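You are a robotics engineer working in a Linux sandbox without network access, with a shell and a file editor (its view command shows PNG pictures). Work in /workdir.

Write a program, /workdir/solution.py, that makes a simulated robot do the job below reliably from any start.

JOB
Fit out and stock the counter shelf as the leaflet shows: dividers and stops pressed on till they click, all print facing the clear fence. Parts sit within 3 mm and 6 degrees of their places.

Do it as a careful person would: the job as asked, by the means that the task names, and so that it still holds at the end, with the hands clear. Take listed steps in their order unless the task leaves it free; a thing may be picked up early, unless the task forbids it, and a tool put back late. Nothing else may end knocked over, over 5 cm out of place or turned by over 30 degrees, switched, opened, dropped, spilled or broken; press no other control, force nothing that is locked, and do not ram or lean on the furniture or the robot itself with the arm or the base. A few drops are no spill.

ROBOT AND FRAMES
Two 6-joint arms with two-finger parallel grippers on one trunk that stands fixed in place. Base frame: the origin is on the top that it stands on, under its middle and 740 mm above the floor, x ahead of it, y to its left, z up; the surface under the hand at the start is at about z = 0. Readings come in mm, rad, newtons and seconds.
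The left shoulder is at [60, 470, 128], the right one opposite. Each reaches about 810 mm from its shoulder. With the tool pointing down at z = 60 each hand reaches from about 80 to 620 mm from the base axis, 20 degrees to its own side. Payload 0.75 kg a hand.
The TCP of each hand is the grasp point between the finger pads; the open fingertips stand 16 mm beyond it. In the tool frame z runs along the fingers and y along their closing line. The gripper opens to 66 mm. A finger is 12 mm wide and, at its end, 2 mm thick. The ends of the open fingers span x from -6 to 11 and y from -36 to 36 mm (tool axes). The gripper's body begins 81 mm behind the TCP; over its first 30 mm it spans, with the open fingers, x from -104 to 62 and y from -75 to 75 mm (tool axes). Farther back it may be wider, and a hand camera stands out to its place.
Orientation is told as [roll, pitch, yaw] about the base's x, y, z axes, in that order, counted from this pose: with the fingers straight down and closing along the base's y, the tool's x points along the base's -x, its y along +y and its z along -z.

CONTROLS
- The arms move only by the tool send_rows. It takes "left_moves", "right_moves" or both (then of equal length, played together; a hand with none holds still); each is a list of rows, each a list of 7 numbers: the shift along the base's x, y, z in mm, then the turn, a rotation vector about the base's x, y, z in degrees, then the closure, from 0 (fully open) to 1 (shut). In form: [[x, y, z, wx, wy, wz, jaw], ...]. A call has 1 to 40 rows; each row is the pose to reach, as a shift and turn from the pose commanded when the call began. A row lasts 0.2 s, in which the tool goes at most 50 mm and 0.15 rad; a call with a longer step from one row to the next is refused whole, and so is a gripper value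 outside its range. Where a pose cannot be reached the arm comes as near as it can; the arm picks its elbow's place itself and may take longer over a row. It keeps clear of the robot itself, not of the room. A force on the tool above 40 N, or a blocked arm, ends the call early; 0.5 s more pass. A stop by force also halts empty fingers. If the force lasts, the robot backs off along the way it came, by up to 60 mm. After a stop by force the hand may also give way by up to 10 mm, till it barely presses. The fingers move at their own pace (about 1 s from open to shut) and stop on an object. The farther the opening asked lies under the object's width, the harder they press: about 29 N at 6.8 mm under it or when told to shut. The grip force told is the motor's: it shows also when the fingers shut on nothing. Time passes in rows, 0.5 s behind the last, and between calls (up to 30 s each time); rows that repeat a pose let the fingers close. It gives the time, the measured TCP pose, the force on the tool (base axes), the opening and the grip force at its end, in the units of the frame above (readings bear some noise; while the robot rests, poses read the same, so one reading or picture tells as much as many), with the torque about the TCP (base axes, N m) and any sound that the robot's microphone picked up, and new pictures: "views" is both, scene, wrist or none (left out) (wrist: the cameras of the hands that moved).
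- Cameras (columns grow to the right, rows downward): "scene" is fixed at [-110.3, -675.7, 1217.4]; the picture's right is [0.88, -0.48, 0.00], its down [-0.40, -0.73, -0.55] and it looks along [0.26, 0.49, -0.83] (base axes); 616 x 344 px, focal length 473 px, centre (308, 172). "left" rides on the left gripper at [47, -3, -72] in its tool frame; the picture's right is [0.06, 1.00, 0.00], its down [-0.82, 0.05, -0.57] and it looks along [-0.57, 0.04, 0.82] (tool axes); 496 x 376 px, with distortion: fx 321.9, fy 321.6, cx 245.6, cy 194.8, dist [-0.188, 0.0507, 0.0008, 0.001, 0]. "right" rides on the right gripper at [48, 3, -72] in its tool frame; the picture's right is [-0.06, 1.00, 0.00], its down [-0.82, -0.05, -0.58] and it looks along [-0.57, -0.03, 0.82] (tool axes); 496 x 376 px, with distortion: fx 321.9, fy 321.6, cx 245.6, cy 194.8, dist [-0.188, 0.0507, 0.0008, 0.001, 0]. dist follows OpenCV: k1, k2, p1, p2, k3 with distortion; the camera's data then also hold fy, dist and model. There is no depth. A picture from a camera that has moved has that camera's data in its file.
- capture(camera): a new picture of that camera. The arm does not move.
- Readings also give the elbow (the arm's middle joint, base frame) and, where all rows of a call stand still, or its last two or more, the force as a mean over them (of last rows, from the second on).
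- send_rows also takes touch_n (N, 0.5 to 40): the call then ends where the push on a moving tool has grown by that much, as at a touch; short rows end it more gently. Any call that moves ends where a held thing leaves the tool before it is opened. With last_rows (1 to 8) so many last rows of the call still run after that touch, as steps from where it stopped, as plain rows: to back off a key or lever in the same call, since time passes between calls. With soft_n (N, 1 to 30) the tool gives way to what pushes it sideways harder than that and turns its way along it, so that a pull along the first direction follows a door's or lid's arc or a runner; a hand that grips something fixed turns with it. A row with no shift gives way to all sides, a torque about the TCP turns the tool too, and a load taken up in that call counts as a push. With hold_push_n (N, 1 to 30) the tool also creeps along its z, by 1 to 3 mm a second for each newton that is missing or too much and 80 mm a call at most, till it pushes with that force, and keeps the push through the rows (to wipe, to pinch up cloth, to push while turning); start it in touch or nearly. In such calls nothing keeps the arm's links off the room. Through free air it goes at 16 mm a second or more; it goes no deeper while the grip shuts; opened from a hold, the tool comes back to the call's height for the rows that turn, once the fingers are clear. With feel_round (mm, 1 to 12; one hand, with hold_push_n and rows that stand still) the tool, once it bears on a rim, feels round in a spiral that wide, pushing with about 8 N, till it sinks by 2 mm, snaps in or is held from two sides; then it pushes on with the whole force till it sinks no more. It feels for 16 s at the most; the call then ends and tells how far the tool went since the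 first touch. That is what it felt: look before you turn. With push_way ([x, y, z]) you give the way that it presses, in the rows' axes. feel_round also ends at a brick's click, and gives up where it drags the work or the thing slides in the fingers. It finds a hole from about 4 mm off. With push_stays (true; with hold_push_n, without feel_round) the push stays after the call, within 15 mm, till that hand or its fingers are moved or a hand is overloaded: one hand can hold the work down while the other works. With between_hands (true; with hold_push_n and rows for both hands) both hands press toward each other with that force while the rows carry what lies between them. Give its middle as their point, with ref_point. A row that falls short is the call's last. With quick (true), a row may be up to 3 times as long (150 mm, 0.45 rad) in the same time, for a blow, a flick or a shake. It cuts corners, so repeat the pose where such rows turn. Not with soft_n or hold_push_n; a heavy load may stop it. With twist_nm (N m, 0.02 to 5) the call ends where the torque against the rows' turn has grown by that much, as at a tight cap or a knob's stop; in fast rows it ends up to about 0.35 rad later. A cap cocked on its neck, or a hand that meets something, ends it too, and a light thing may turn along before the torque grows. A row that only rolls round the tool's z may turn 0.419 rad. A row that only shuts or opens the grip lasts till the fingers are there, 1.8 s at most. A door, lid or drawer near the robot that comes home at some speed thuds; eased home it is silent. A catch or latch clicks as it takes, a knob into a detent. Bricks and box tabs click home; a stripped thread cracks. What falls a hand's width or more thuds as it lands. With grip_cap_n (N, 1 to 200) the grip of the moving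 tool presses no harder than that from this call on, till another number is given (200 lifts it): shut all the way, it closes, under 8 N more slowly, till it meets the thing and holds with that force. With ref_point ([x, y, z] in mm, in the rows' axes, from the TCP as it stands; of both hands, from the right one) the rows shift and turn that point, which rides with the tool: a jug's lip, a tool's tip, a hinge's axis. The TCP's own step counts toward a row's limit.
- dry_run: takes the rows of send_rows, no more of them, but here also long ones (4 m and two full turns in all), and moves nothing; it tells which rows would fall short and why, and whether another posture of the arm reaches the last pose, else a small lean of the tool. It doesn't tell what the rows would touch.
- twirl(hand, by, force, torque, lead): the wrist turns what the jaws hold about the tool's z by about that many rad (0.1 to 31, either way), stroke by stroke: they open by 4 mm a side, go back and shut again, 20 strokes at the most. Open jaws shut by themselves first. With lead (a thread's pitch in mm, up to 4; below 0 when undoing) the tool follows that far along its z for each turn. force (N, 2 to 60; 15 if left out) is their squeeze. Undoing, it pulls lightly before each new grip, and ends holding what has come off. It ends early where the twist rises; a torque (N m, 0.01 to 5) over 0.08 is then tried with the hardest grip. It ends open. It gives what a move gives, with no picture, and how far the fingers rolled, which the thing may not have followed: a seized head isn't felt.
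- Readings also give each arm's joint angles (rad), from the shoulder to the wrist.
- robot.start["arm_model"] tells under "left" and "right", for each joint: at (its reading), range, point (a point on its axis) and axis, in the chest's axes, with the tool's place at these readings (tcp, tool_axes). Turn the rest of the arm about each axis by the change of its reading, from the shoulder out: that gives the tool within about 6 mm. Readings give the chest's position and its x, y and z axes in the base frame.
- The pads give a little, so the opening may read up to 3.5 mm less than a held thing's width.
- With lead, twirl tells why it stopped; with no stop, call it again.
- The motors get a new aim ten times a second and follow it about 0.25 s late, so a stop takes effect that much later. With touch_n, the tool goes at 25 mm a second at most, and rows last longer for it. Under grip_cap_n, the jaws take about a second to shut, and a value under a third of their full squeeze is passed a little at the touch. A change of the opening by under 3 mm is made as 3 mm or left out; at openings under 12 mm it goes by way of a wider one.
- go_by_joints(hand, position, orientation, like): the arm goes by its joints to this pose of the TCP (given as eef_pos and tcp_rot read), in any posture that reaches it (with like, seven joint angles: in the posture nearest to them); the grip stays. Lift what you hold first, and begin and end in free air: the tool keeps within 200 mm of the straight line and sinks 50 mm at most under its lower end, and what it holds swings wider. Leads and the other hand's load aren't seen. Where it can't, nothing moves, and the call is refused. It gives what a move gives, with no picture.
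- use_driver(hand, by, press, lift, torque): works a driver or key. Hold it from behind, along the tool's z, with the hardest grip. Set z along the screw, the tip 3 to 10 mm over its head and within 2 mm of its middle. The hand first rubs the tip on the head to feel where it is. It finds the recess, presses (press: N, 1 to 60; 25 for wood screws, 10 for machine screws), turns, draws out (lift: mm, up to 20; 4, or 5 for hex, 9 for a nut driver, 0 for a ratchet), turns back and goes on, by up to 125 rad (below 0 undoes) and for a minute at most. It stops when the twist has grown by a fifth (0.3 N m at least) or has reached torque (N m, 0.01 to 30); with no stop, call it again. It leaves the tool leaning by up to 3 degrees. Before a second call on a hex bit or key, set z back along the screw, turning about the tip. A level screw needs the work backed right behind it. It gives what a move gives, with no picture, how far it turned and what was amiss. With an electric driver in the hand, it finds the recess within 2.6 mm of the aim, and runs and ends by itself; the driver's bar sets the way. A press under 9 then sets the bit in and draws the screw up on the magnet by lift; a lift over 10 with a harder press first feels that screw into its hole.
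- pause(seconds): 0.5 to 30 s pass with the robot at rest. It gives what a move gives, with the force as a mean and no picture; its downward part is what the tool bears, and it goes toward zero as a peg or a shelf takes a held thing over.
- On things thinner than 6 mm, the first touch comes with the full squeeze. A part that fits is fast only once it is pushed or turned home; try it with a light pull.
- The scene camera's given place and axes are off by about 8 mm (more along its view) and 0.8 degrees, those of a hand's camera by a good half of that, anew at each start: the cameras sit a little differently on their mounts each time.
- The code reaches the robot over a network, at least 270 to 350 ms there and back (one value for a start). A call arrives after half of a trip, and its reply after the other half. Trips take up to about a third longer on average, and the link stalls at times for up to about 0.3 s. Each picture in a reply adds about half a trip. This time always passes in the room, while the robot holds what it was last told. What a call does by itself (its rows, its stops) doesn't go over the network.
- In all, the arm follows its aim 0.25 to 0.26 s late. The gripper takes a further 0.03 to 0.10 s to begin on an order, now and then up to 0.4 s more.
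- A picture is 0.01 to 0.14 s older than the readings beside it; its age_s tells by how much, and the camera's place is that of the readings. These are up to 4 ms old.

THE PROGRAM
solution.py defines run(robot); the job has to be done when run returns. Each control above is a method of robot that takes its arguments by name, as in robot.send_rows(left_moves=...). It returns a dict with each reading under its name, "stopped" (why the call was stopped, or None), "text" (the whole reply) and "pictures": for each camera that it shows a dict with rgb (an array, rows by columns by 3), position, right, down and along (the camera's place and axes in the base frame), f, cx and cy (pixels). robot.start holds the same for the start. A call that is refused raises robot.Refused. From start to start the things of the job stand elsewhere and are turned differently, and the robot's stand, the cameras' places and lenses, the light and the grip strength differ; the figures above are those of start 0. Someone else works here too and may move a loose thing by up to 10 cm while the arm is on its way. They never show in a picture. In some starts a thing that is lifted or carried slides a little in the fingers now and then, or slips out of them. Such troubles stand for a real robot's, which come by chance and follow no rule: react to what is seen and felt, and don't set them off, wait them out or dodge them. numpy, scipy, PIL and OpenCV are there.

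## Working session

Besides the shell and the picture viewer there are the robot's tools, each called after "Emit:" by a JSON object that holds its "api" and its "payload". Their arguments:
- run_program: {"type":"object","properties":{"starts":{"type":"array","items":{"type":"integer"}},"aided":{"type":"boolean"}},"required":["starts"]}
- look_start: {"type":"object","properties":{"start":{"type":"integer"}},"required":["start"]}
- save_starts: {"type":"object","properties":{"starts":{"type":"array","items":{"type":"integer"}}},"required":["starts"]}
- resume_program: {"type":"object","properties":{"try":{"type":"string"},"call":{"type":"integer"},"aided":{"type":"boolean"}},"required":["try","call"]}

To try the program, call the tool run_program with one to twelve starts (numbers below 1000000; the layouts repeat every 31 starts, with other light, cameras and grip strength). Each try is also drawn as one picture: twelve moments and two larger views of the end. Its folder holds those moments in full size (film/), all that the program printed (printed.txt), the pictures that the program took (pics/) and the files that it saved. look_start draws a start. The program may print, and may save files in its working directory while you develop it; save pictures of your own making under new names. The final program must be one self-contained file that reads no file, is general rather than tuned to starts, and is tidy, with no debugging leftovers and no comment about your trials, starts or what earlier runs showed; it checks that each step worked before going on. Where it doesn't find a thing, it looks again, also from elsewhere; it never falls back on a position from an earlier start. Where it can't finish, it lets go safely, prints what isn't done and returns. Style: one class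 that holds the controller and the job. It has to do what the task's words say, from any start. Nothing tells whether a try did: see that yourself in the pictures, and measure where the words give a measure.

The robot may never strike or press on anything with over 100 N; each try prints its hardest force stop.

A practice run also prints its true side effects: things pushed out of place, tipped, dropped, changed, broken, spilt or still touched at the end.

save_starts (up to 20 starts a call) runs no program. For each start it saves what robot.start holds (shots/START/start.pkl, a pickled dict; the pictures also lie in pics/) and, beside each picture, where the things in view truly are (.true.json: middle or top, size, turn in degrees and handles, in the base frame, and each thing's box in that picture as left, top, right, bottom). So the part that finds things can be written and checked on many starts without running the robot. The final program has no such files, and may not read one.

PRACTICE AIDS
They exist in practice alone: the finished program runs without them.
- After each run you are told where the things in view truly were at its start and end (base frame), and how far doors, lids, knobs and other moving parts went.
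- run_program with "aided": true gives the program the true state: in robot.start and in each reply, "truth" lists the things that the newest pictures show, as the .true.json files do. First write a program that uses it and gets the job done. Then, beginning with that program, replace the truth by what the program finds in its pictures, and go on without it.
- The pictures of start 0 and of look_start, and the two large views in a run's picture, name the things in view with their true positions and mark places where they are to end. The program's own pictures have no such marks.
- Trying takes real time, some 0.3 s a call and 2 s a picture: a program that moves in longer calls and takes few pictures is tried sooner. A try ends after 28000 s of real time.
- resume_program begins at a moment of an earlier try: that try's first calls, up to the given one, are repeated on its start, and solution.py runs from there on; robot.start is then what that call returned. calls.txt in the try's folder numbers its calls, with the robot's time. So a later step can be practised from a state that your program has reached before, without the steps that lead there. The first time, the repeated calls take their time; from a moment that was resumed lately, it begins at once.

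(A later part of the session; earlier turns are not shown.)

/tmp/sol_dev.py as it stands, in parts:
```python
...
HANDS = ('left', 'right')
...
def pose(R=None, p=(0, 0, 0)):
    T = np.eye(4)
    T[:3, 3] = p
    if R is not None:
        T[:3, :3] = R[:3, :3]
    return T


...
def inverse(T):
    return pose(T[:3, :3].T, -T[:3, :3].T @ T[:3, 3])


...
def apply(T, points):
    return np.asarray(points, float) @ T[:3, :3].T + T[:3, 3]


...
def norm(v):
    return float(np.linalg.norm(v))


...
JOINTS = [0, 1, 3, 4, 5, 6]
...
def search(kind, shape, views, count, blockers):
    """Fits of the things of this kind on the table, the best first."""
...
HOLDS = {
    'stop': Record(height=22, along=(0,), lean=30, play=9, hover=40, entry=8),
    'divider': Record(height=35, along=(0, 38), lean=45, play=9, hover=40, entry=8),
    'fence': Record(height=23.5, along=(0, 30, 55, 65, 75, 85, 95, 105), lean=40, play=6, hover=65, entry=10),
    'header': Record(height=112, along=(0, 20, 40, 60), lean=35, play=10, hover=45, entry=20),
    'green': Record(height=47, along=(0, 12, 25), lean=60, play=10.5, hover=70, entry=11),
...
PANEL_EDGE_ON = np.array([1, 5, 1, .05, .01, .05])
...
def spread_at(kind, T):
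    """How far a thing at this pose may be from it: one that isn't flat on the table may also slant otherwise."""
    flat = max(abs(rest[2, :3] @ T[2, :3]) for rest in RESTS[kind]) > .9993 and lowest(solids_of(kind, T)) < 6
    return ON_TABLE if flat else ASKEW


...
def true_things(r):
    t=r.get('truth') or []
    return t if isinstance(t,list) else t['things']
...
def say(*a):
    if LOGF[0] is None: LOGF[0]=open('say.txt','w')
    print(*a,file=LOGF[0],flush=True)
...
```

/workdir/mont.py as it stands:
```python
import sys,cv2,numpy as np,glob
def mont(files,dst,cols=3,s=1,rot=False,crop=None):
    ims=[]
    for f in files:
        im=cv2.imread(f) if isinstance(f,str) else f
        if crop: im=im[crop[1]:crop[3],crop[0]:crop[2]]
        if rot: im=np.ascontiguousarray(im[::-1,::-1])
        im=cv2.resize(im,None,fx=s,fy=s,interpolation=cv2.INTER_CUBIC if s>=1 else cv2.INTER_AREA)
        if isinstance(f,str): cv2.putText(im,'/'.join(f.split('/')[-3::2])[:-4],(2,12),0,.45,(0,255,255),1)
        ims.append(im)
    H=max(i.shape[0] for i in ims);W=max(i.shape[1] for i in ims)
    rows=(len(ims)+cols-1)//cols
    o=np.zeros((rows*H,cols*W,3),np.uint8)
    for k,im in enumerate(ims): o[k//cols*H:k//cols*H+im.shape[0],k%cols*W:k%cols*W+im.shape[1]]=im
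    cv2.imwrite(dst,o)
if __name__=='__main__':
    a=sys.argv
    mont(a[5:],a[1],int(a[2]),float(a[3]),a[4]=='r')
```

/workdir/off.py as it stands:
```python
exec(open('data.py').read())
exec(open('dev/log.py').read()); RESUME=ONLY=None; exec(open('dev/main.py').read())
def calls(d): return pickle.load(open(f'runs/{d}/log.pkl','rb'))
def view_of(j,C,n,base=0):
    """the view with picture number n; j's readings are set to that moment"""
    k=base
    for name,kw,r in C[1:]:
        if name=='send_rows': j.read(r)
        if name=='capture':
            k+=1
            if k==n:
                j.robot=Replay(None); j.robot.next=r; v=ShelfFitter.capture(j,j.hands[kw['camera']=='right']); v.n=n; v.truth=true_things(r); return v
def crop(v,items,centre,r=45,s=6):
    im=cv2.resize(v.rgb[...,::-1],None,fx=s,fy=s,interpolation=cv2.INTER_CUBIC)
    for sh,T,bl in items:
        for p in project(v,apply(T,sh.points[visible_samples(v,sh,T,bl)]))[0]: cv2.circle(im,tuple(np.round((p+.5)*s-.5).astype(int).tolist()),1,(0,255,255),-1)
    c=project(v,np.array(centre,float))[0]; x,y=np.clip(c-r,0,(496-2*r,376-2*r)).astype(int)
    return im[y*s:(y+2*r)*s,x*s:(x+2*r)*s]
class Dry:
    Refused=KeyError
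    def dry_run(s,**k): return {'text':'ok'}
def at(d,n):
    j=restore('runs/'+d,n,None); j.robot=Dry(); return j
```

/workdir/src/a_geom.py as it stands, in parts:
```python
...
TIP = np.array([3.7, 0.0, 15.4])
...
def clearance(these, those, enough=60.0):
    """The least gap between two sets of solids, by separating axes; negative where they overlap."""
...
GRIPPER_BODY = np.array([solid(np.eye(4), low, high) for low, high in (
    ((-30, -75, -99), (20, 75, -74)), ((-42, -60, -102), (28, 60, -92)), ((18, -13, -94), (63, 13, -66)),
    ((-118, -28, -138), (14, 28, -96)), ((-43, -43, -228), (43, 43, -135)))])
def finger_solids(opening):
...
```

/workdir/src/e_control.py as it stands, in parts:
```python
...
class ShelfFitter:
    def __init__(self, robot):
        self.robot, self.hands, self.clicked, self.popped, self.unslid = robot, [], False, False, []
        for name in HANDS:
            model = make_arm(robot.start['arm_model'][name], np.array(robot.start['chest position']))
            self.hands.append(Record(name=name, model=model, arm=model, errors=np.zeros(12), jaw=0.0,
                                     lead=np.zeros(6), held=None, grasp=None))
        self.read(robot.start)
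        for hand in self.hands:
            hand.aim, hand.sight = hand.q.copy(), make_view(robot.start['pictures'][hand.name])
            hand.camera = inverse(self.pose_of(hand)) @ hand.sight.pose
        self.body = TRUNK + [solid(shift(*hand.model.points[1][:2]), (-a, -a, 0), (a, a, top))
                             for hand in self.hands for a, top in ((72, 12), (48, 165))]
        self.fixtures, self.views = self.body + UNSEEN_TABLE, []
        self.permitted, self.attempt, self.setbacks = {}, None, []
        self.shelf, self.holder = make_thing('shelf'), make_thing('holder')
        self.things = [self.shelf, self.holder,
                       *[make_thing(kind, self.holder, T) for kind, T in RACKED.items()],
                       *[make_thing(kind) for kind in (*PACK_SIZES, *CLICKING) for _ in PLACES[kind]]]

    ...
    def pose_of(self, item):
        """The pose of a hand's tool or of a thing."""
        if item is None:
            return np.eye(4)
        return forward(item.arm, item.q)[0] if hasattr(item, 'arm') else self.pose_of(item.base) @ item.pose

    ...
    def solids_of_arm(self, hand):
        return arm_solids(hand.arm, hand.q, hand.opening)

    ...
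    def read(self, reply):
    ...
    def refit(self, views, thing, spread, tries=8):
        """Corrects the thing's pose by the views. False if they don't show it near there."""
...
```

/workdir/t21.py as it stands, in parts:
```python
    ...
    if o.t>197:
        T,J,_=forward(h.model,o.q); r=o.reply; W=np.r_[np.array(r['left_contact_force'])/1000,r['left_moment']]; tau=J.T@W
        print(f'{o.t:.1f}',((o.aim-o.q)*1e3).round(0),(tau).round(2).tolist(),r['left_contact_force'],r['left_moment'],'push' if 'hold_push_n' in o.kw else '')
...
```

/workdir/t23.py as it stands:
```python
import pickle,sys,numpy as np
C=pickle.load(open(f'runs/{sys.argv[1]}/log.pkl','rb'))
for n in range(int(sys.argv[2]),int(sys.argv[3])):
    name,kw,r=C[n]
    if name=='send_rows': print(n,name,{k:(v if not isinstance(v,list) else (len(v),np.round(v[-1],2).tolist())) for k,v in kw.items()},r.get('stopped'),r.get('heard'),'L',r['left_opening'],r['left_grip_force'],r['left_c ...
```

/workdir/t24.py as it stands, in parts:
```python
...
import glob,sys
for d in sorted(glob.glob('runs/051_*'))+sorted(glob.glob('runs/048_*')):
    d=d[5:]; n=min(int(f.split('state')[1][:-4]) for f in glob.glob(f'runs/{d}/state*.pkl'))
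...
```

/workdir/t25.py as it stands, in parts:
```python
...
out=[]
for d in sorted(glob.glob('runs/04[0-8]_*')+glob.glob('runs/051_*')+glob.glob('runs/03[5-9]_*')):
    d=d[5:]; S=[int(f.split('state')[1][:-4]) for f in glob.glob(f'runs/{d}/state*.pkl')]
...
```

```bash
cd /workdir && python3 t23.py 051_start122 512 522 | cut -c1-270; python3 t23.py 051_start125 341 350 | cut -c1-270;  python3 mont.py v/a.jpg 3 1.0 0 runs/051_start122/v{98,100,101,103}.jpg runs/051_start125/v{67,69}.jpg
```

```text
512 send_rows {'right_moves': (2, [7.33, -4.51, -6.4, -0.44, 0.36, 0.15, 0.77])} None None L 13.8 0.1 [0.7, -0.6, 0.7] R 15.9 0.1 [-3.6, -0.9, 1.1] [404.1, -252.8, 57.2]
513 send_rows {'right_moves': (2, [2.58, 1.36, 1.13, 0.37, -0.34, -0.9, 0.77])} None None L 13.8 0.1 [0.8, 0.3, 1.0] R 15.9 0.0 [-2.0, -1.9, 0.4] [406.6, -252.3, 56.7]
514 send_rows {'right_moves': (2, [-0.13, 0.55, 1.47, 0.1, 0.03, 0.8, 0.77])} None None L 13.8 0.0 [0.9, 0.2, 0.1] R 15.9 0.1 [-2.8, -1.5, -0.4] [407.3, -251.4, 58.9]
516 send_rows {'right_moves': (5, [-7.08, 2.47, -29.72, -0.36, 0.35, 0.07, 0.77])} None None L 13.8 0.1 [0.3, -0.7, 0.4] R 17.1 4.1 [-6.6, -9.8, 29.4] [408.9, -251.3, 51.6]
517 send_rows {'right_moves': (3, [-5.55, -0.26, -17.74, -1.31, 0.79, -0.25, 0.77])} stopped in row 3 (right hand): the force on the tool passed its limit at 55 N (the readings are from after the stop); the commanded pose is now the measured one None L 13.8 0.1 [-0.2, -
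518 send_rows {'right_moves': (2, [0.0, 0.0, 0.0, 0.0, 0.0, 0.0, 1.0]), 'grip_cap_n': 200} None None L 13.8 0.0 [-1.6, -0.4, -1.1] R 0.0 26.3 [-0.5, 0.1, 0.0] [408.5, -251.3, 51.9]
519 send_rows {'right_moves': (2, [0.0, 0.0, 0.0, 0.0, 0.0, 0.0, 1.0])} None None L 13.8 0.0 [-0.9, -0.2, -1.0] R 0.0 25.1 [-0.6, -0.4, -0.1] [408.6, -251.3, 51.9]
520 send_rows {'right_moves': (2, [0.0, 0.0, 0.0, 0.0, 0.0, 0.0, 0.77])} None None L 13.8 0.0 [-1.1, -0.7, -1.6] R 15.9 0.2 [-0.5, -0.2, -0.1] [409.1, -251.1, 51.9]
521 send_rows {'right_moves': (1, [0.9, -0.2, 0.2, -0.19, -0.4, 0.05, 0.77])} None None L 13.8 0.0 [-0.2, -0.4, -0.8] R 15.9 0.0 [-0.5, -0.7, 0.2] [409.5, -252.1, 51.6]
342 send_rows {'left_moves': (4, [0.88, 3.24, -27.99, 0.33, -0.62, 1.32, 0.24])} None None L 49.9 0.1 [0.6, 0.6, 1.0] R 13.8 0.1 [2.2, -0.6, 1.5] [324.5, -511.0, 345.3]
344 send_rows {'left_moves': (5, [-0.67, 2.05, -29.42, 0.03, 0.24, 0.73, 0.24])} None None L 49.9 0.0 [-5.3, -5.0, 36.2] R 13.8 0.1 [1.4, -0.1, -0.1] [324.3, -511.0, 345.2]
345 send_rows {'left_moves': (3, [-11.11, -0.76, -4.99, 0.36, 2.19, 0.72, 0.24])} stopped in row 3 (left hand): the force on the tool passed its limit at 41 N (the readings are from after the stop); the commanded pose is now the measured one None L 49.9 0.0 [-2.1, -3.0,
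346 send_rows {'left_moves': (2, [0.0, 0.0, 0.0, 0.0, 0.0, 0.0, 1.0]), 'grip_cap_n': 200} None None L 0.0 23.6 [-3.0, -2.2, 4.7] R 13.8 0.0 [1.1, -0.6, 1.6] [324.6, -511.1, 345.1]
347 send_rows {'left_moves': (2, [0.0, 0.0, 0.0, 0.0, 0.0, 0.0, 1.0])} None None L 0.0 23.6 [-2.6, -2.6, 5.4] R 13.8 0.0 [1.6, -0.2, 1.5] [324.5, -511.1, 345.0]
348 send_rows {'left_moves': (2, [0.0, 0.0, 0.0, 0.0, 0.0, 0.0, 0.24])} None None L 49.6 0.0 [-2.2, -2.0, 5.3] R 13.8 0.0 [0.7, -1.4, 1.8] [324.5, -511.1, 344.9]
349 send_rows {'left_moves': (1, [0.1, 0.0, 0.1, 0.03, 0.11, -0.11, 0.24])} None None L 49.6 0.1 [-2.9, -2.1, 4.3] R 13.8 0.0 [2.0, -0.1, 0.5] [324.5, -511.0, 344.9]
```

View /workdir/v/a.jpg

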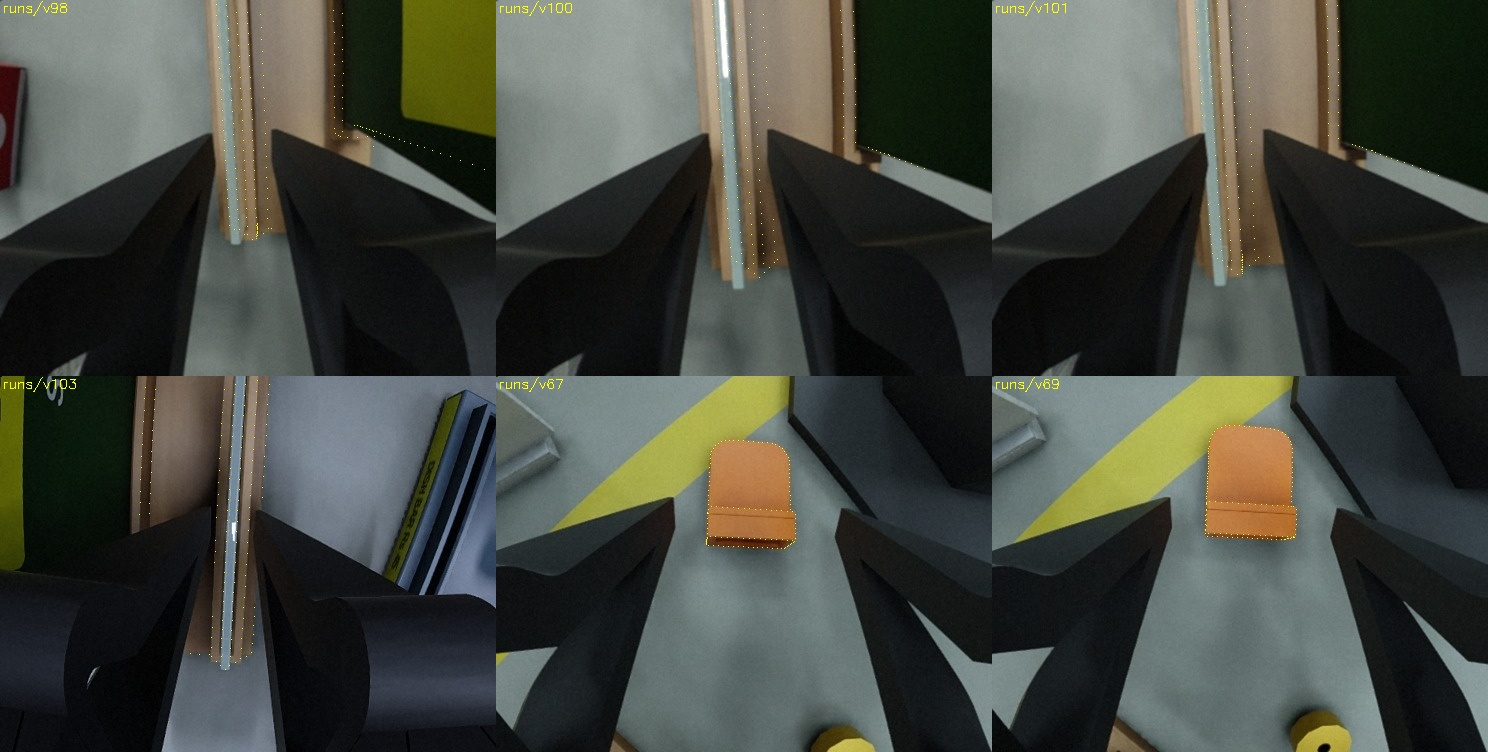

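```bash
cd /workdir && cat > t28.py <<'E'
exec(open('off.py').read())
import re,sys
kind=sys.argv[1]
for d in sorted(sum([glob.glob(f'runs/{r}_*') for r in sys.argv[2:]],[])):
    d=d[5:]; L=open(f'runs/{d}/say.txt').read().split('\n'); C=None
    for i,l in enumerate(L):
        if l.startswith(f'== {kind}') and L[i+2].startswith('pick_up') and kind in L[i+2] and 'refit holder' in L[i+3]:
            C=C or calls(d); n=int(l.split('#')[1]); j=at(d,n); th=[t for t in j.things if t.kind==kind][0]
            x=float(re.search(r'g\(x(-?\d+)',L[i+2]).group(1)); tip=(x,0,HOLDS[kind].height+8); out=[]
            k=i+3
            while 'refit holder' in L[k]:
                v=view_of(j,C,int(re.search(r' v(\d+)',L[k]).group(1))); k+=1
                P=j.holder.pose.copy(); T0=j.pose_of(th); S=[]
                bf=best_fit
                def best_fit(*a,**kw): f=bf(*a,**kw); S.append(f.score); return f
                j.refit([v],j.holder,spread_at('holder',P),40); T2=j.pose_of(th); j.holder.pose=P
                j.refit([v],j.holder,spread_at('holder',P)); T1=j.pose_of(th); own=th.pose
                j.refit([v],th,PANEL_EDGE_ON,12); T3=j.pose_of(th); th.pose=own
                best_fit=bf
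                y=lambda T:apply(inverse(T1)@T,tip)[1]
                out.append(f'[{y(T0):5.1f} {S[1]:.2f}| {y(T2):5.1f} {S[0]:.2f}| {y(T3):5.1f} {S[2]:.2f}]')
            print(d[4:],*out,flush=True)
E
(python3 t28.py fence 048 047 > o0.txt &) ; python3 t28.py fence 051 046 > o1.txt; sleep 20; cat o0.txt o1.txt
```

```text
start100 [ -0.3 0.75|  -0.0 0.75|   0.0 0.72] [ -0.1 0.77|   0.0 0.77|  -0.0 0.78]
start101 [ -0.2 0.73|  -0.0 0.73|  -0.1 0.65] [  0.1 0.72|  -0.0 0.72|   0.0 0.68]
start102 [  0.4 0.81|   0.0 0.81|  -0.1 0.92] [  0.1 0.80|   0.0 0.81|   0.0 0.67]
start103 [ -0.5 0.70|  -0.0 0.70|  -0.0 0.71] [ -1.0 0.78|  -0.0 0.79|  -0.0 0.84]
start104 [ -0.1 0.79|   0.0 0.79|   0.1 0.71] [  0.1 0.79|   0.0 0.79|   0.0 0.66]
start105 [ -1.9 0.79|   0.0 0.79|  -0.0 0.75] [  0.3 0.79|   0.0 0.79|  -0.2 0.73]
start106 [  0.4 0.77|   0.0 0.78|  -0.1 0.68] [  0.3 0.76|  -0.0 0.76|  -0.0 0.67]
start108 [ -0.0 0.77|  -0.0 0.78|  -0.0 0.60] [  0.6 0.77|   0.0 0.77|   0.0 0.70]
start99 [ -1.2 0.80|  -0.0 0.81|   0.1 0.72] [ -0.2 0.78|  -0.0 0.78|  -0.1 0.70]
start103 [ -1.3 0.80|  -0.0 0.81|   0.0 0.72] [  0.3 0.79|   0.0 0.79|  -0.0 0.68]
start105 [ -0.3 0.49|   4.6 0.52|  -2.4 0.72] [ -0.2 0.77|  -0.0 0.78|   0.1 0.70]
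start107 [ -2.2 0.81|  -0.0 0.81|  -0.1 0.72] [  0.1 0.79|  -0.0 0.79|  -0.1 0.74]
start109 [ -0.8 0.80|  -0.0 0.80|   0.1 0.73] [ -0.1 0.80|  -0.0 0.80|  -0.0 0.74]
start110 [  0.1 0.80|  -0.0 0.81|  -0.0 0.76] [  0.1 0.79|   0.0 0.79|  -0.0 0.76]
start111 [ -1.0 0.81|   0.0 0.81|   0.0 0.95] [  0.1 0.80|   0.0 0.80|  -0.0 0.84]
start112 [ -0.7 0.76|   0.0 0.76|   0.1 0.62] [  0.2 0.77|   0.0 0.77|  -0.0 0.68]
start113 [ -2.0 0.84|  -0.0 0.84|   0.0 0.68] [  0.3 0.79|  -0.0 0.79|  -0.1 0.68]
start114 [ -3.0 0.54|  -3.8 0.77|  -4.0 0.82] [  3.0 0.78|  -0.0 0.78|   0.1 0.69]
start115 [  0.0 0.47|  -0.3 0.57|  -1.2 0.73] [ -0.6 0.82|   0.0 0.83|   0.0 0.72]
start116 [ -3.5 0.84|  -0.0 0.84|   0.0 0.97] [ -0.1 0.77|  -0.0 0.77|   0.1 0.81]
start98 [ -0.4 0.68|  -0.0 0.68|   0.3 0.62] [ -0.2 0.71|  -0.0 0.71|   0.2 0.67]
start51 [ -2.4 0.81|   0.0 0.81|   0.1 0.61] [  0.1 0.79|   0.0 0.79|  -0.0 0.68]
start82 [ -1.8 0.76|  -0.0 0.76|  -0.0 0.69] [  0.5 0.72|   0.0 0.73|  -0.0 0.66]
start90 [ -0.4 0.76|  -0.0 0.76|  -0.0 0.26] [ -0.1 0.71|  -0.0 0.71|  -0.0 0.11]
start93 [ -0.3 0.81|  -0.0 0.81|   0.0 0.75] [ -0.0 0.77|  -0.0 0.77|  -0.1 0.69]
start94 [ -1.5 0.79|  -0.0 0.79|   0.0 0.72] [ -0.2 0.79|  -0.0 0.79|   0.0 0.71]
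start95 [  0.4 0.83|   0.0 0.84|  -0.0 0.76] [  0.3 0.81|  -0.0 0.81|  -0.1 0.75]
start96 [ -1.6 0.77|  -0.0 0.77|   0.0 0.75] [ -0.1 0.78|   0.0 0.78|   0.0 0.76]
start97 [ -1.0 0.81|  -0.0 0.81|   0.0 0.88] [ -2.3 0.82|  -0.0 0.82|  -0.0 0.94]
start117 [ -1.8 0.78|   0.0 0.78|   0.1 0.82] [  0.9 0.78|  -0.0 0.79|  -0.0 0.72]
start118 [ -0.8 0.74|  -0.0 0.79|   0.0 0.77] [ -0.1 0.76|   0.0 0.76|   0.0 0.71]
start119 [  0.5 0.66|   0.0 0.66|  -0.5 0.70] [ -0.8 0.83|   0.0 0.83|   0.0 0.78]
start120 [ -1.0 0.81|   0.0 0.81|  -0.0 0.71] [ -0.2 0.79|   0.0 0.79|  -0.0 0.72]
start121 [ -0.8 0.77|  -0.0 0.77|  -0.0 0.30] [ -0.2 0.73|  -0.0 0.73|   0.0 0.33]
start122 [ -2.9 0.59|  -0.0 0.62|  -7.7 0.64] [  2.4 0.56|  -2.1 0.81|  -3.2 0.70] [ -5.0 0.59|  -4.2 0.61|  -7.8 0.66] [  1.2 0.60|   0.0 0.60|  -7.2 0.74]
start122 [  4.4 0.81|  -0.0 0.83|   0.0 0.91] [  0.5 0.84|  -0.0 0.84|   0.0 0.95]
start123 [ -0.4 0.83|   0.0 0.83|  -0.0 0.76] [ -0.2 0.79|  -0.0 0.79|  -0.1 0.73]
start124 [  1.3 0.64|  -0.0 0.73|   0.2 0.64] [ -0.2 0.84|   0.0 0.84|   0.0 0.72] [ -0.2 0.84|  -0.0 0.84|  -0.0 0.74]
start125 [ -3.2 0.73|   0.0 0.73|   0.1 0.64] [  2.0 0.72|   0.1 0.73|   0.1 0.65] [  0.1 0.78|   0.0 0.79|   0.0 0.69]
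start126 [ -0.2 0.82|  -0.0 0.82|   0.1 0.71] [ -0.2 0.80|  -0.0 0.81|   0.0 0.66]
start127 [ -3.9 0.81|   0.0 0.81|   0.1 0.53] [  2.3 0.75|   0.0 0.76|   0.1 0.67] [  0.0 0.79|   0.0 0.79|  -0.1 0.71]
```

```bash
cd /workdir && cat > t29.py <<'E'
exec(open('off.py').read())
d='051_start125'; j=at(d,337); C=calls(d)
for n in (342,344,345):
    j.read(C[n][2]); h=j.hands[0]; T=j.pose_of(h); print(n,T[:3,3],T[:3,2],h.q, 'tip',apply(T,TIP))
    for k,b in enumerate(j.body): print('   body',k,[round(clearance(T@s,[b]),1) for s in (GRIPPER_BODY,finger_solids(50))], round(clearance(j.solids_of_arm(h)[2:],[b]),1))
print([ (t['centre'],t['yaw']) for t in true_things(C[343][2]) if t['name']=='back stop'])
print(j.hands[0].model.points)
E
python3 t29.py; sed -n 90,135p src/a_geom.py; sed -n 195,224p src/a_geom.py; grep -n "TRUNK =" -A6 src/*.py
```

```text
342 [208.  460.5  46.9] [-0.4 -0.3 -0.8] [-0.2 -0.1  2.5  0.3  1.3  0.5] tip [199.5 453.1  35.8]
   body 0 [60.0, 60.0] 60.0
   body 1 [60.0, 60.0] 60.0
   body 2 [60.0, 60.0] 60.0
   body 3 [60.0, 60.0] 60.0
   body 4 [60.0, 60.0] 60.0
   body 5 [60.0, 60.0] 60.0
   body 6 [60.0, 60.0] 60.0
   body 7 [60.0, 60.0] 60.0
   body 8 [60.0, 60.0] 60.0
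   body 9 [60.0, np.float64(51.1)] -10.0
   body 10 [60.0, 60.0] -83.9
   body 11 [60.0, 60.0] 60.0
   body 12 [60.0, 60.0] 60.0
344 [218.2 463.1  24.8] [-0.4 -0.3 -0.9] [-0.2 -0.   2.5  0.3  1.1  0.4] tip [210.4 455.9  13. ]
   body 0 [60.0, 60.0] 60.0
   body 1 [60.0, 60.0] 60.0
   body 2 [60.0, 60.0] 60.0
   body 3 [60.0, 60.0] 60.0
   body 4 [60.0, 60.0] 60.0
   body 5 [60.0, 60.0] 60.0
   body 6 [60.0, 60.0] 60.0
   body 7 [60.0, 60.0] 60.0
   body 8 [60.0, 60.0] 60.0
   body 9 [60.0, np.float64(50.1)] -10.0
   body 10 [60.0, 60.0] -86.1
   body 11 [60.0, 60.0] 60.0
   body 12 [60.0, 60.0] 60.0
345 [219.9 463.6  24.2] [-0.4 -0.3 -0.9] [-0.2 -0.1  2.5  0.3  1.1  0.4] tip [212.2 456.4  12.4]
   body 0 [60.0, 60.0] 60.0
   body 1 [60.0, 60.0] 60.0
   body 2 [60.0, 60.0] 60.0
   body 3 [60.0, 60.0] 60.0
   body 4 [60.0, 60.0] 60.0
   body 5 [60.0, 60.0] 60.0
   body 6 [60.0, 60.0] 60.0
   body 7 [60.0, 60.0] 60.0
   body 8 [60.0, 60.0] 60.0
   body 9 [60.0, np.float64(50.6)] -10.0
   body 10 [60.0, 60.0] -86.0
   body 11 [60.0, 60.0] 60.0
   body 12 [60.0, 60.0] 60.0
[([293.0, 83.0, 39.0], 87.0), ([284.0, -83.0, 39.0], 87.0), ([195.0, 440.0, 6.0], -44.0)]
[[ 60.2 470.   80. ]
 [ 60.2 470.  128. ]
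 [ 88.5 467.4 432.6]
 [287.6 448.7 438.1]
 [387.1 439.4 440.9]
 [385.1 439.7 336.2]]

JOINTS = [0, 1, 3, 4, 5, 6]
DOWN = about('y', 180)
DEAD_BAND = np.array([.004, .0105, .0045, .0015, .001, .0045])
STIFFNESS = np.array([90, 320, 280, 45, 98, 40.0])
TRIM = np.array([.015, .008, .012, .03, .03, .03])
POSE_WEIGHTS = np.array([1, 1, 1, 200, 200, 200.0])
FULL_OPENING = 66.0
TIP = np.array([3.7, 0.0, 15.4])
WIDEST_SWING = 1.333
TIGHT_FOLD = 2.4


def make_arm(model, chest):
    axes = np.array(model['axis'])[JOINTS]
    tool = Rotation.from_matrix(np.array(model['tool_axes']).T).as_matrix()
    limits = np.array(model['range'])[JOINTS] + [.08, -.08]
    limits[0], limits[2, 0], limits[4, 0] = (-1.1, WIDEST_SWING), .55, .15
    return Record(zero=np.array(model['at'])[JOINTS], limits=limits,
                  points=np.array(model['point'])[JOINTS] + chest,
                  axes=axes / np.linalg.norm(axes, axis=1)[:, None],
                  tool=pose(tool, np.array(model['tcp']) + chest))


def forward(arm, q):
    """The tool's pose, its Jacobian and a point on each joint's axis."""
    R, p, axes, points = np.eye(3), np.zeros(3), [], []
    for axis, point, angle in zip(arm.axes, arm.points, q - arm.zero):
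        axes.append(R @ axis)
        points.append(R @ point + p)
        R = R @ turn(axis * angle)
        p = points[-1] - R @ point
    T = pose(R, p) @ arm.tool
    axes, points = np.array(axes), np.array(points)
    return T, np.vstack([np.cross(axes, T[:3, 3] - points).T, axes.T]), points


def jacobian_at(arm, q, point):
    """The Jacobian of a point that is given in the tool's frame."""
    T, J, _ = forward(arm, q)
    return np.vstack([J[:3] + np.cross(J[3:].T, T[:3, :3] @ point).T, J[3:]])


def solve_joints(arm, T, q):
    """Joint angles near q that bring the tool to T, or None."""
    before = np.inf

def lowest(solids):
    solids = np.reshape(solids, (-1, 4, 4))
    return (solids[:, 2, 3] - np.abs(solids[:, 2, :3]).sum(1)).min()


def hidden(eye, points, solids, grow=0.0):
    """Which points the solids hide from the eye."""
    out = np.zeros(len(points), bool)
    for middle, axes, half in zip(*box_parts(solids)):
        origin = (eye - middle) @ axes
        way = (points - eye) @ axes
        way[np.abs(way) < 1e-9] = 1e-9
        a, b = (-half - grow - origin) / way, (half + grow - origin) / way
        enter, leave = np.minimum(a, b).max(1), np.maximum(a, b).min(1)
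        out |= (enter < leave) & (enter < 1) & (leave > 0)
    return out


def finger_section(z, opening):
    """Span in x, and inner and outer y, of a finger at the tool's z."""
    back = min(TIP[2] - z, 68)
    return -2 - .42 * back, 9.2 + .28 * back, opening / 2 + .05 * back, opening / 2 + 2 + .42 * back


GRIPPER_BODY = np.array([solid(np.eye(4), low, high) for low, high in (
    ((-30, -75, -99), (20, 75, -74)), ((-42, -60, -102), (28, 60, -92)), ((18, -13, -94), (63, 13, -66)),
    ((-118, -28, -138), (14, 28, -96)), ((-43, -43, -228), (43, 43, -135)))])


src/d_paths.py:5:TRUNK = [solid(np.eye(4), (-250, -36, 0), (24, 36, 800)),
src/d_paths.py-6-         *[solid(about('z', degrees), (-r, -.42 * r, 0), (r, .42 * r, top))
src/d_paths.py-7-           for r, top in ((51, 48), (38, 115)) for degrees in (0, 45, 90, 135)]]
src/d_paths.py-8-UNSEEN_TABLE = [solid(np.eye(4), (-100, -900, 0), (900, 900, 150)), solid(np.eye(4), (480, -900, 0), (900, 900, 265))]
src/d_paths.py-9-SIGHT = 20.0
src/d_paths.py-10-FLOOR = 88.0
src/d_paths.py-11-
```

```bash
cd /workdir && cat > t30.py <<'E'
exec(open('off.py').read())
np.set_printoptions(precision=3)
d='051_start125'; j=at(d,337); C=calls(d)
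print(np.array(C[0][2]['arm_model']['left']['range'])[JOINTS].T, j.hands[0].errors)
h=j.hands[0]
for n,(name,kw,r) in enumerate(C):
    if name=='send_rows' and (340<n<347 or 430<n<438):
        j.read(r); T=j.pose_of(h); print(n,h.q,apply(T,TIP),h.force,r['left_moment'],r['text'][:150].replace('\n',' ') if n in(344,345) else '')
# all moments in recent runs with q2>2.4 : force
for d in sorted(glob.glob('runs/051_*')+glob.glob('runs/048_*')+glob.glob('runs/047_*')+glob.glob('runs/046_*')):
    C=calls(d[5:]); o=[]
    for n,(name,kw,r) in enumerate(C):
        if name=='send_rows':
            for s in HANDS:
                q=np.array(r[f'{s}_joint angles'])[JOINTS]
                if q[2]>2.42 and f'{s}_moves' in kw and r[f'{s}_eef_pos'][2]<45: o.append((n,q.round(2).tolist(),round(norm(r[f'{s}_contact_force']))))
    if o: print(d[5:],max(o,key=lambda x:x[2]),len(o))
E
python3 t30.py; sed -n 12,75p src/d_paths.py
```

```text
[[-3.054 -1.815  0.035 -3.054 -1.833 -3.054]
 [ 3.054  1.222  3.107  3.054  2.199  3.054]] [ 0.002  0.003  0.004 -0.032  0.031  0.024  0.709  1.343 -0.358  0.002 -0.003 -0.002]
342 [-0.233 -0.098  2.471  0.263  1.26   0.452] [199.462 453.063  35.785] [0.6 0.6 1. ] [0.0, 0.05, 0.03] 
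344 [-0.232 -0.048  2.491  0.273  1.127  0.417] [210.437 455.869  13.046] [-5.3 -5.  36.2] [3.39, -3.59, -0.45] t: 531.2 left_eef_pos: [227.1, 459.4, 23.3] left_tcp_rot: [0.016, 0.477, 0.825] left_contact_force: [-5.3, -5.0, 36.2] left_moment: [3.39, -3.59, -0.4
345 [-0.23  -0.05   2.492  0.272  1.117  0.415] [212.242 456.403  12.361] [-2.1 -3.   7.1] [0.84, -0.87, -0.08] t: 532.6 left_eef_pos: [228.8, 459.9, 22.8] left_tcp_rot: [0.01, 0.466, 0.82] left_contact_force: [-2.1, -3.0, 7.1] left_moment: [0.84, -0.87, -0.08] 
346 [-0.23  -0.05   2.491  0.272  1.117  0.415] [212.342 456.406  12.46 ] [-3.  -2.2  4.7] [0.54, -0.6, -0.09] 
432 [-0.156 -0.23   2.544  0.216  1.163  0.584] [196.464 452.843  33.558] [ 0.2 -0.6  1.1] [0.01, 0.03, -0.05] 
433 [-0.157 -0.223  2.543  0.219  1.161  0.588] [196.731 452.445  32.617] [-1.3  0.8 -0.2] [-0.02, 0.06, -0.05] 
435 [-0.163 -0.151  2.582  0.221  1.039  0.566] [196.73  454.784   8.153] [-0.7  0.1  1.3] [-0.03, 0.06, 0.03] 
436 [-0.165 -0.148  2.584  0.22   1.037  0.564] [195.889 455.161   7.308] [ 0.3 -0.6  0.9] [-0.03, 0.07, 0.06] 
437 [-0.162 -0.148  2.585  0.217  1.033  0.566] [196.115 455.445   6.869] [1.6 0.1 2.2] [-0.02, -0.09, 0.02] 
046_start94 (369, [-0.25, -0.05, 2.48, 0.28, 1.15, 0.39], 5) 7
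046_start97 (213, [1.26, -0.28, 2.65, 0.3, 0.71, -2.3], 7) 3
047_start100 (181, [0.65, -0.19, 2.56, -0.01, 0.75, -1.74], 5) 3
047_start104 (218, [0.34, -0.23, 2.6, -0.02, 0.77, -1.98], 3) 3

def tool_pose(position, yaw, pitch=0.0):
    return shift(*position) @ about('z', yaw) @ about('y', pitch) @ DOWN


def looking_pose(hand, target, distance, azimuth, elevation):
    """The tool's pose that shows the target in the free part of the hand's picture."""
    T = tool_pose(target, azimuth, elevation + SIGHT - 90)
    return T @ shift(*(-hand.camera[:3, 3] - distance * about('y', -SIGHT)[:3, 2]))


def spaced(arm, waypoints, pace):
    """Joint angles along the waypoints, about pace mm apart."""
    dense = [waypoints[0]]
    for a, b in zip(waypoints, waypoints[1:]):
        dense += list(np.linspace(a, b, 2 + int(np.abs(b - a).max() / .1))[1:])
    poses = [forward(arm, q)[0] for q in dense]
    steps = [difference(b, a) for a, b in zip(poses, poses[1:])]
    lengths = np.cumsum([0] + [max(norm(d[:3]), 330 * norm(d[3:]), 1e-6) for d in steps])
    marks = np.linspace(0, lengths[-1], 2 + int(lengths[-1] / pace))[1:]
    return np.array([np.interp(marks, lengths, joint) for joint in np.array(dense).T]).T


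def rows_to(arm, start, aims, jaw):
    """The rows that lead from one set of joint angles to each of the others."""
    steps = [difference(forward(arm, aim)[0], forward(arm, start)[0]) for aim in aims]
    return [[*map(float, np.r_[step[:3], np.degrees(step[3:])]), jaw] for step in steps]


def nearest_joints(arm, T, q, slack):
    """Joint angles near q that bring the tool to T or, at the end of its reach, within the slack of it; else None."""
    exact = solve_joints(arm, T, q)
    if exact is not None:
        return exact
    near = least_squares(lambda x: difference(T, forward(arm, x)[0]) * POSE_WEIGHTS, np.clip(q, *arm.limits.T),
                         bounds=arm.limits.T, max_nfev=20)
    return near.x if norm(near.fun) < slack else None


def straight_line(arm, q, goal):
    """Joint angles that lead the tool straight to the goal, or None."""
    start = forward(arm, q)[0]
    way, line = difference(goal, start), []
    for part in np.linspace(0, 1, 2 + int(max(norm(way[:3]), 200 * norm(way[3:])) / 15))[1:]:
        q = nearest_joints(arm, moved(start, way * part), q, 5)
        if q is None:
            return None
        line.append(q)
    return line


def hand_solids(hand):
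    """The gripper and what it holds, in the tool's frame."""
    held = solids_of(hand.held.kind, hand.held.pose) if hand.held else []
    return np.array([*gripper_solids(hand.opening), *held])


def link_solid(a, b, radius):
    way = (b - a) / norm(b - a)
    side = np.cross(way, (0, 0, 1) if abs(way[2]) < .9 else (1, 0, 0))
    side /= norm(side)
    return solid(pose(np.c_[way, side, np.cross(way, side)], a), (-radius,) * 3, (norm(b - a) + radius, radius, radius))

Traceback (most recent call last):
  File "/workdir/t30.py", line 11, in <module>
    C=calls(d[5:]); o=[]
  File "<string>", line 3, in calls
FileNotFoundError: [Errno 2] No such file or directory: 'runs/047_start107/log.pkl'
```

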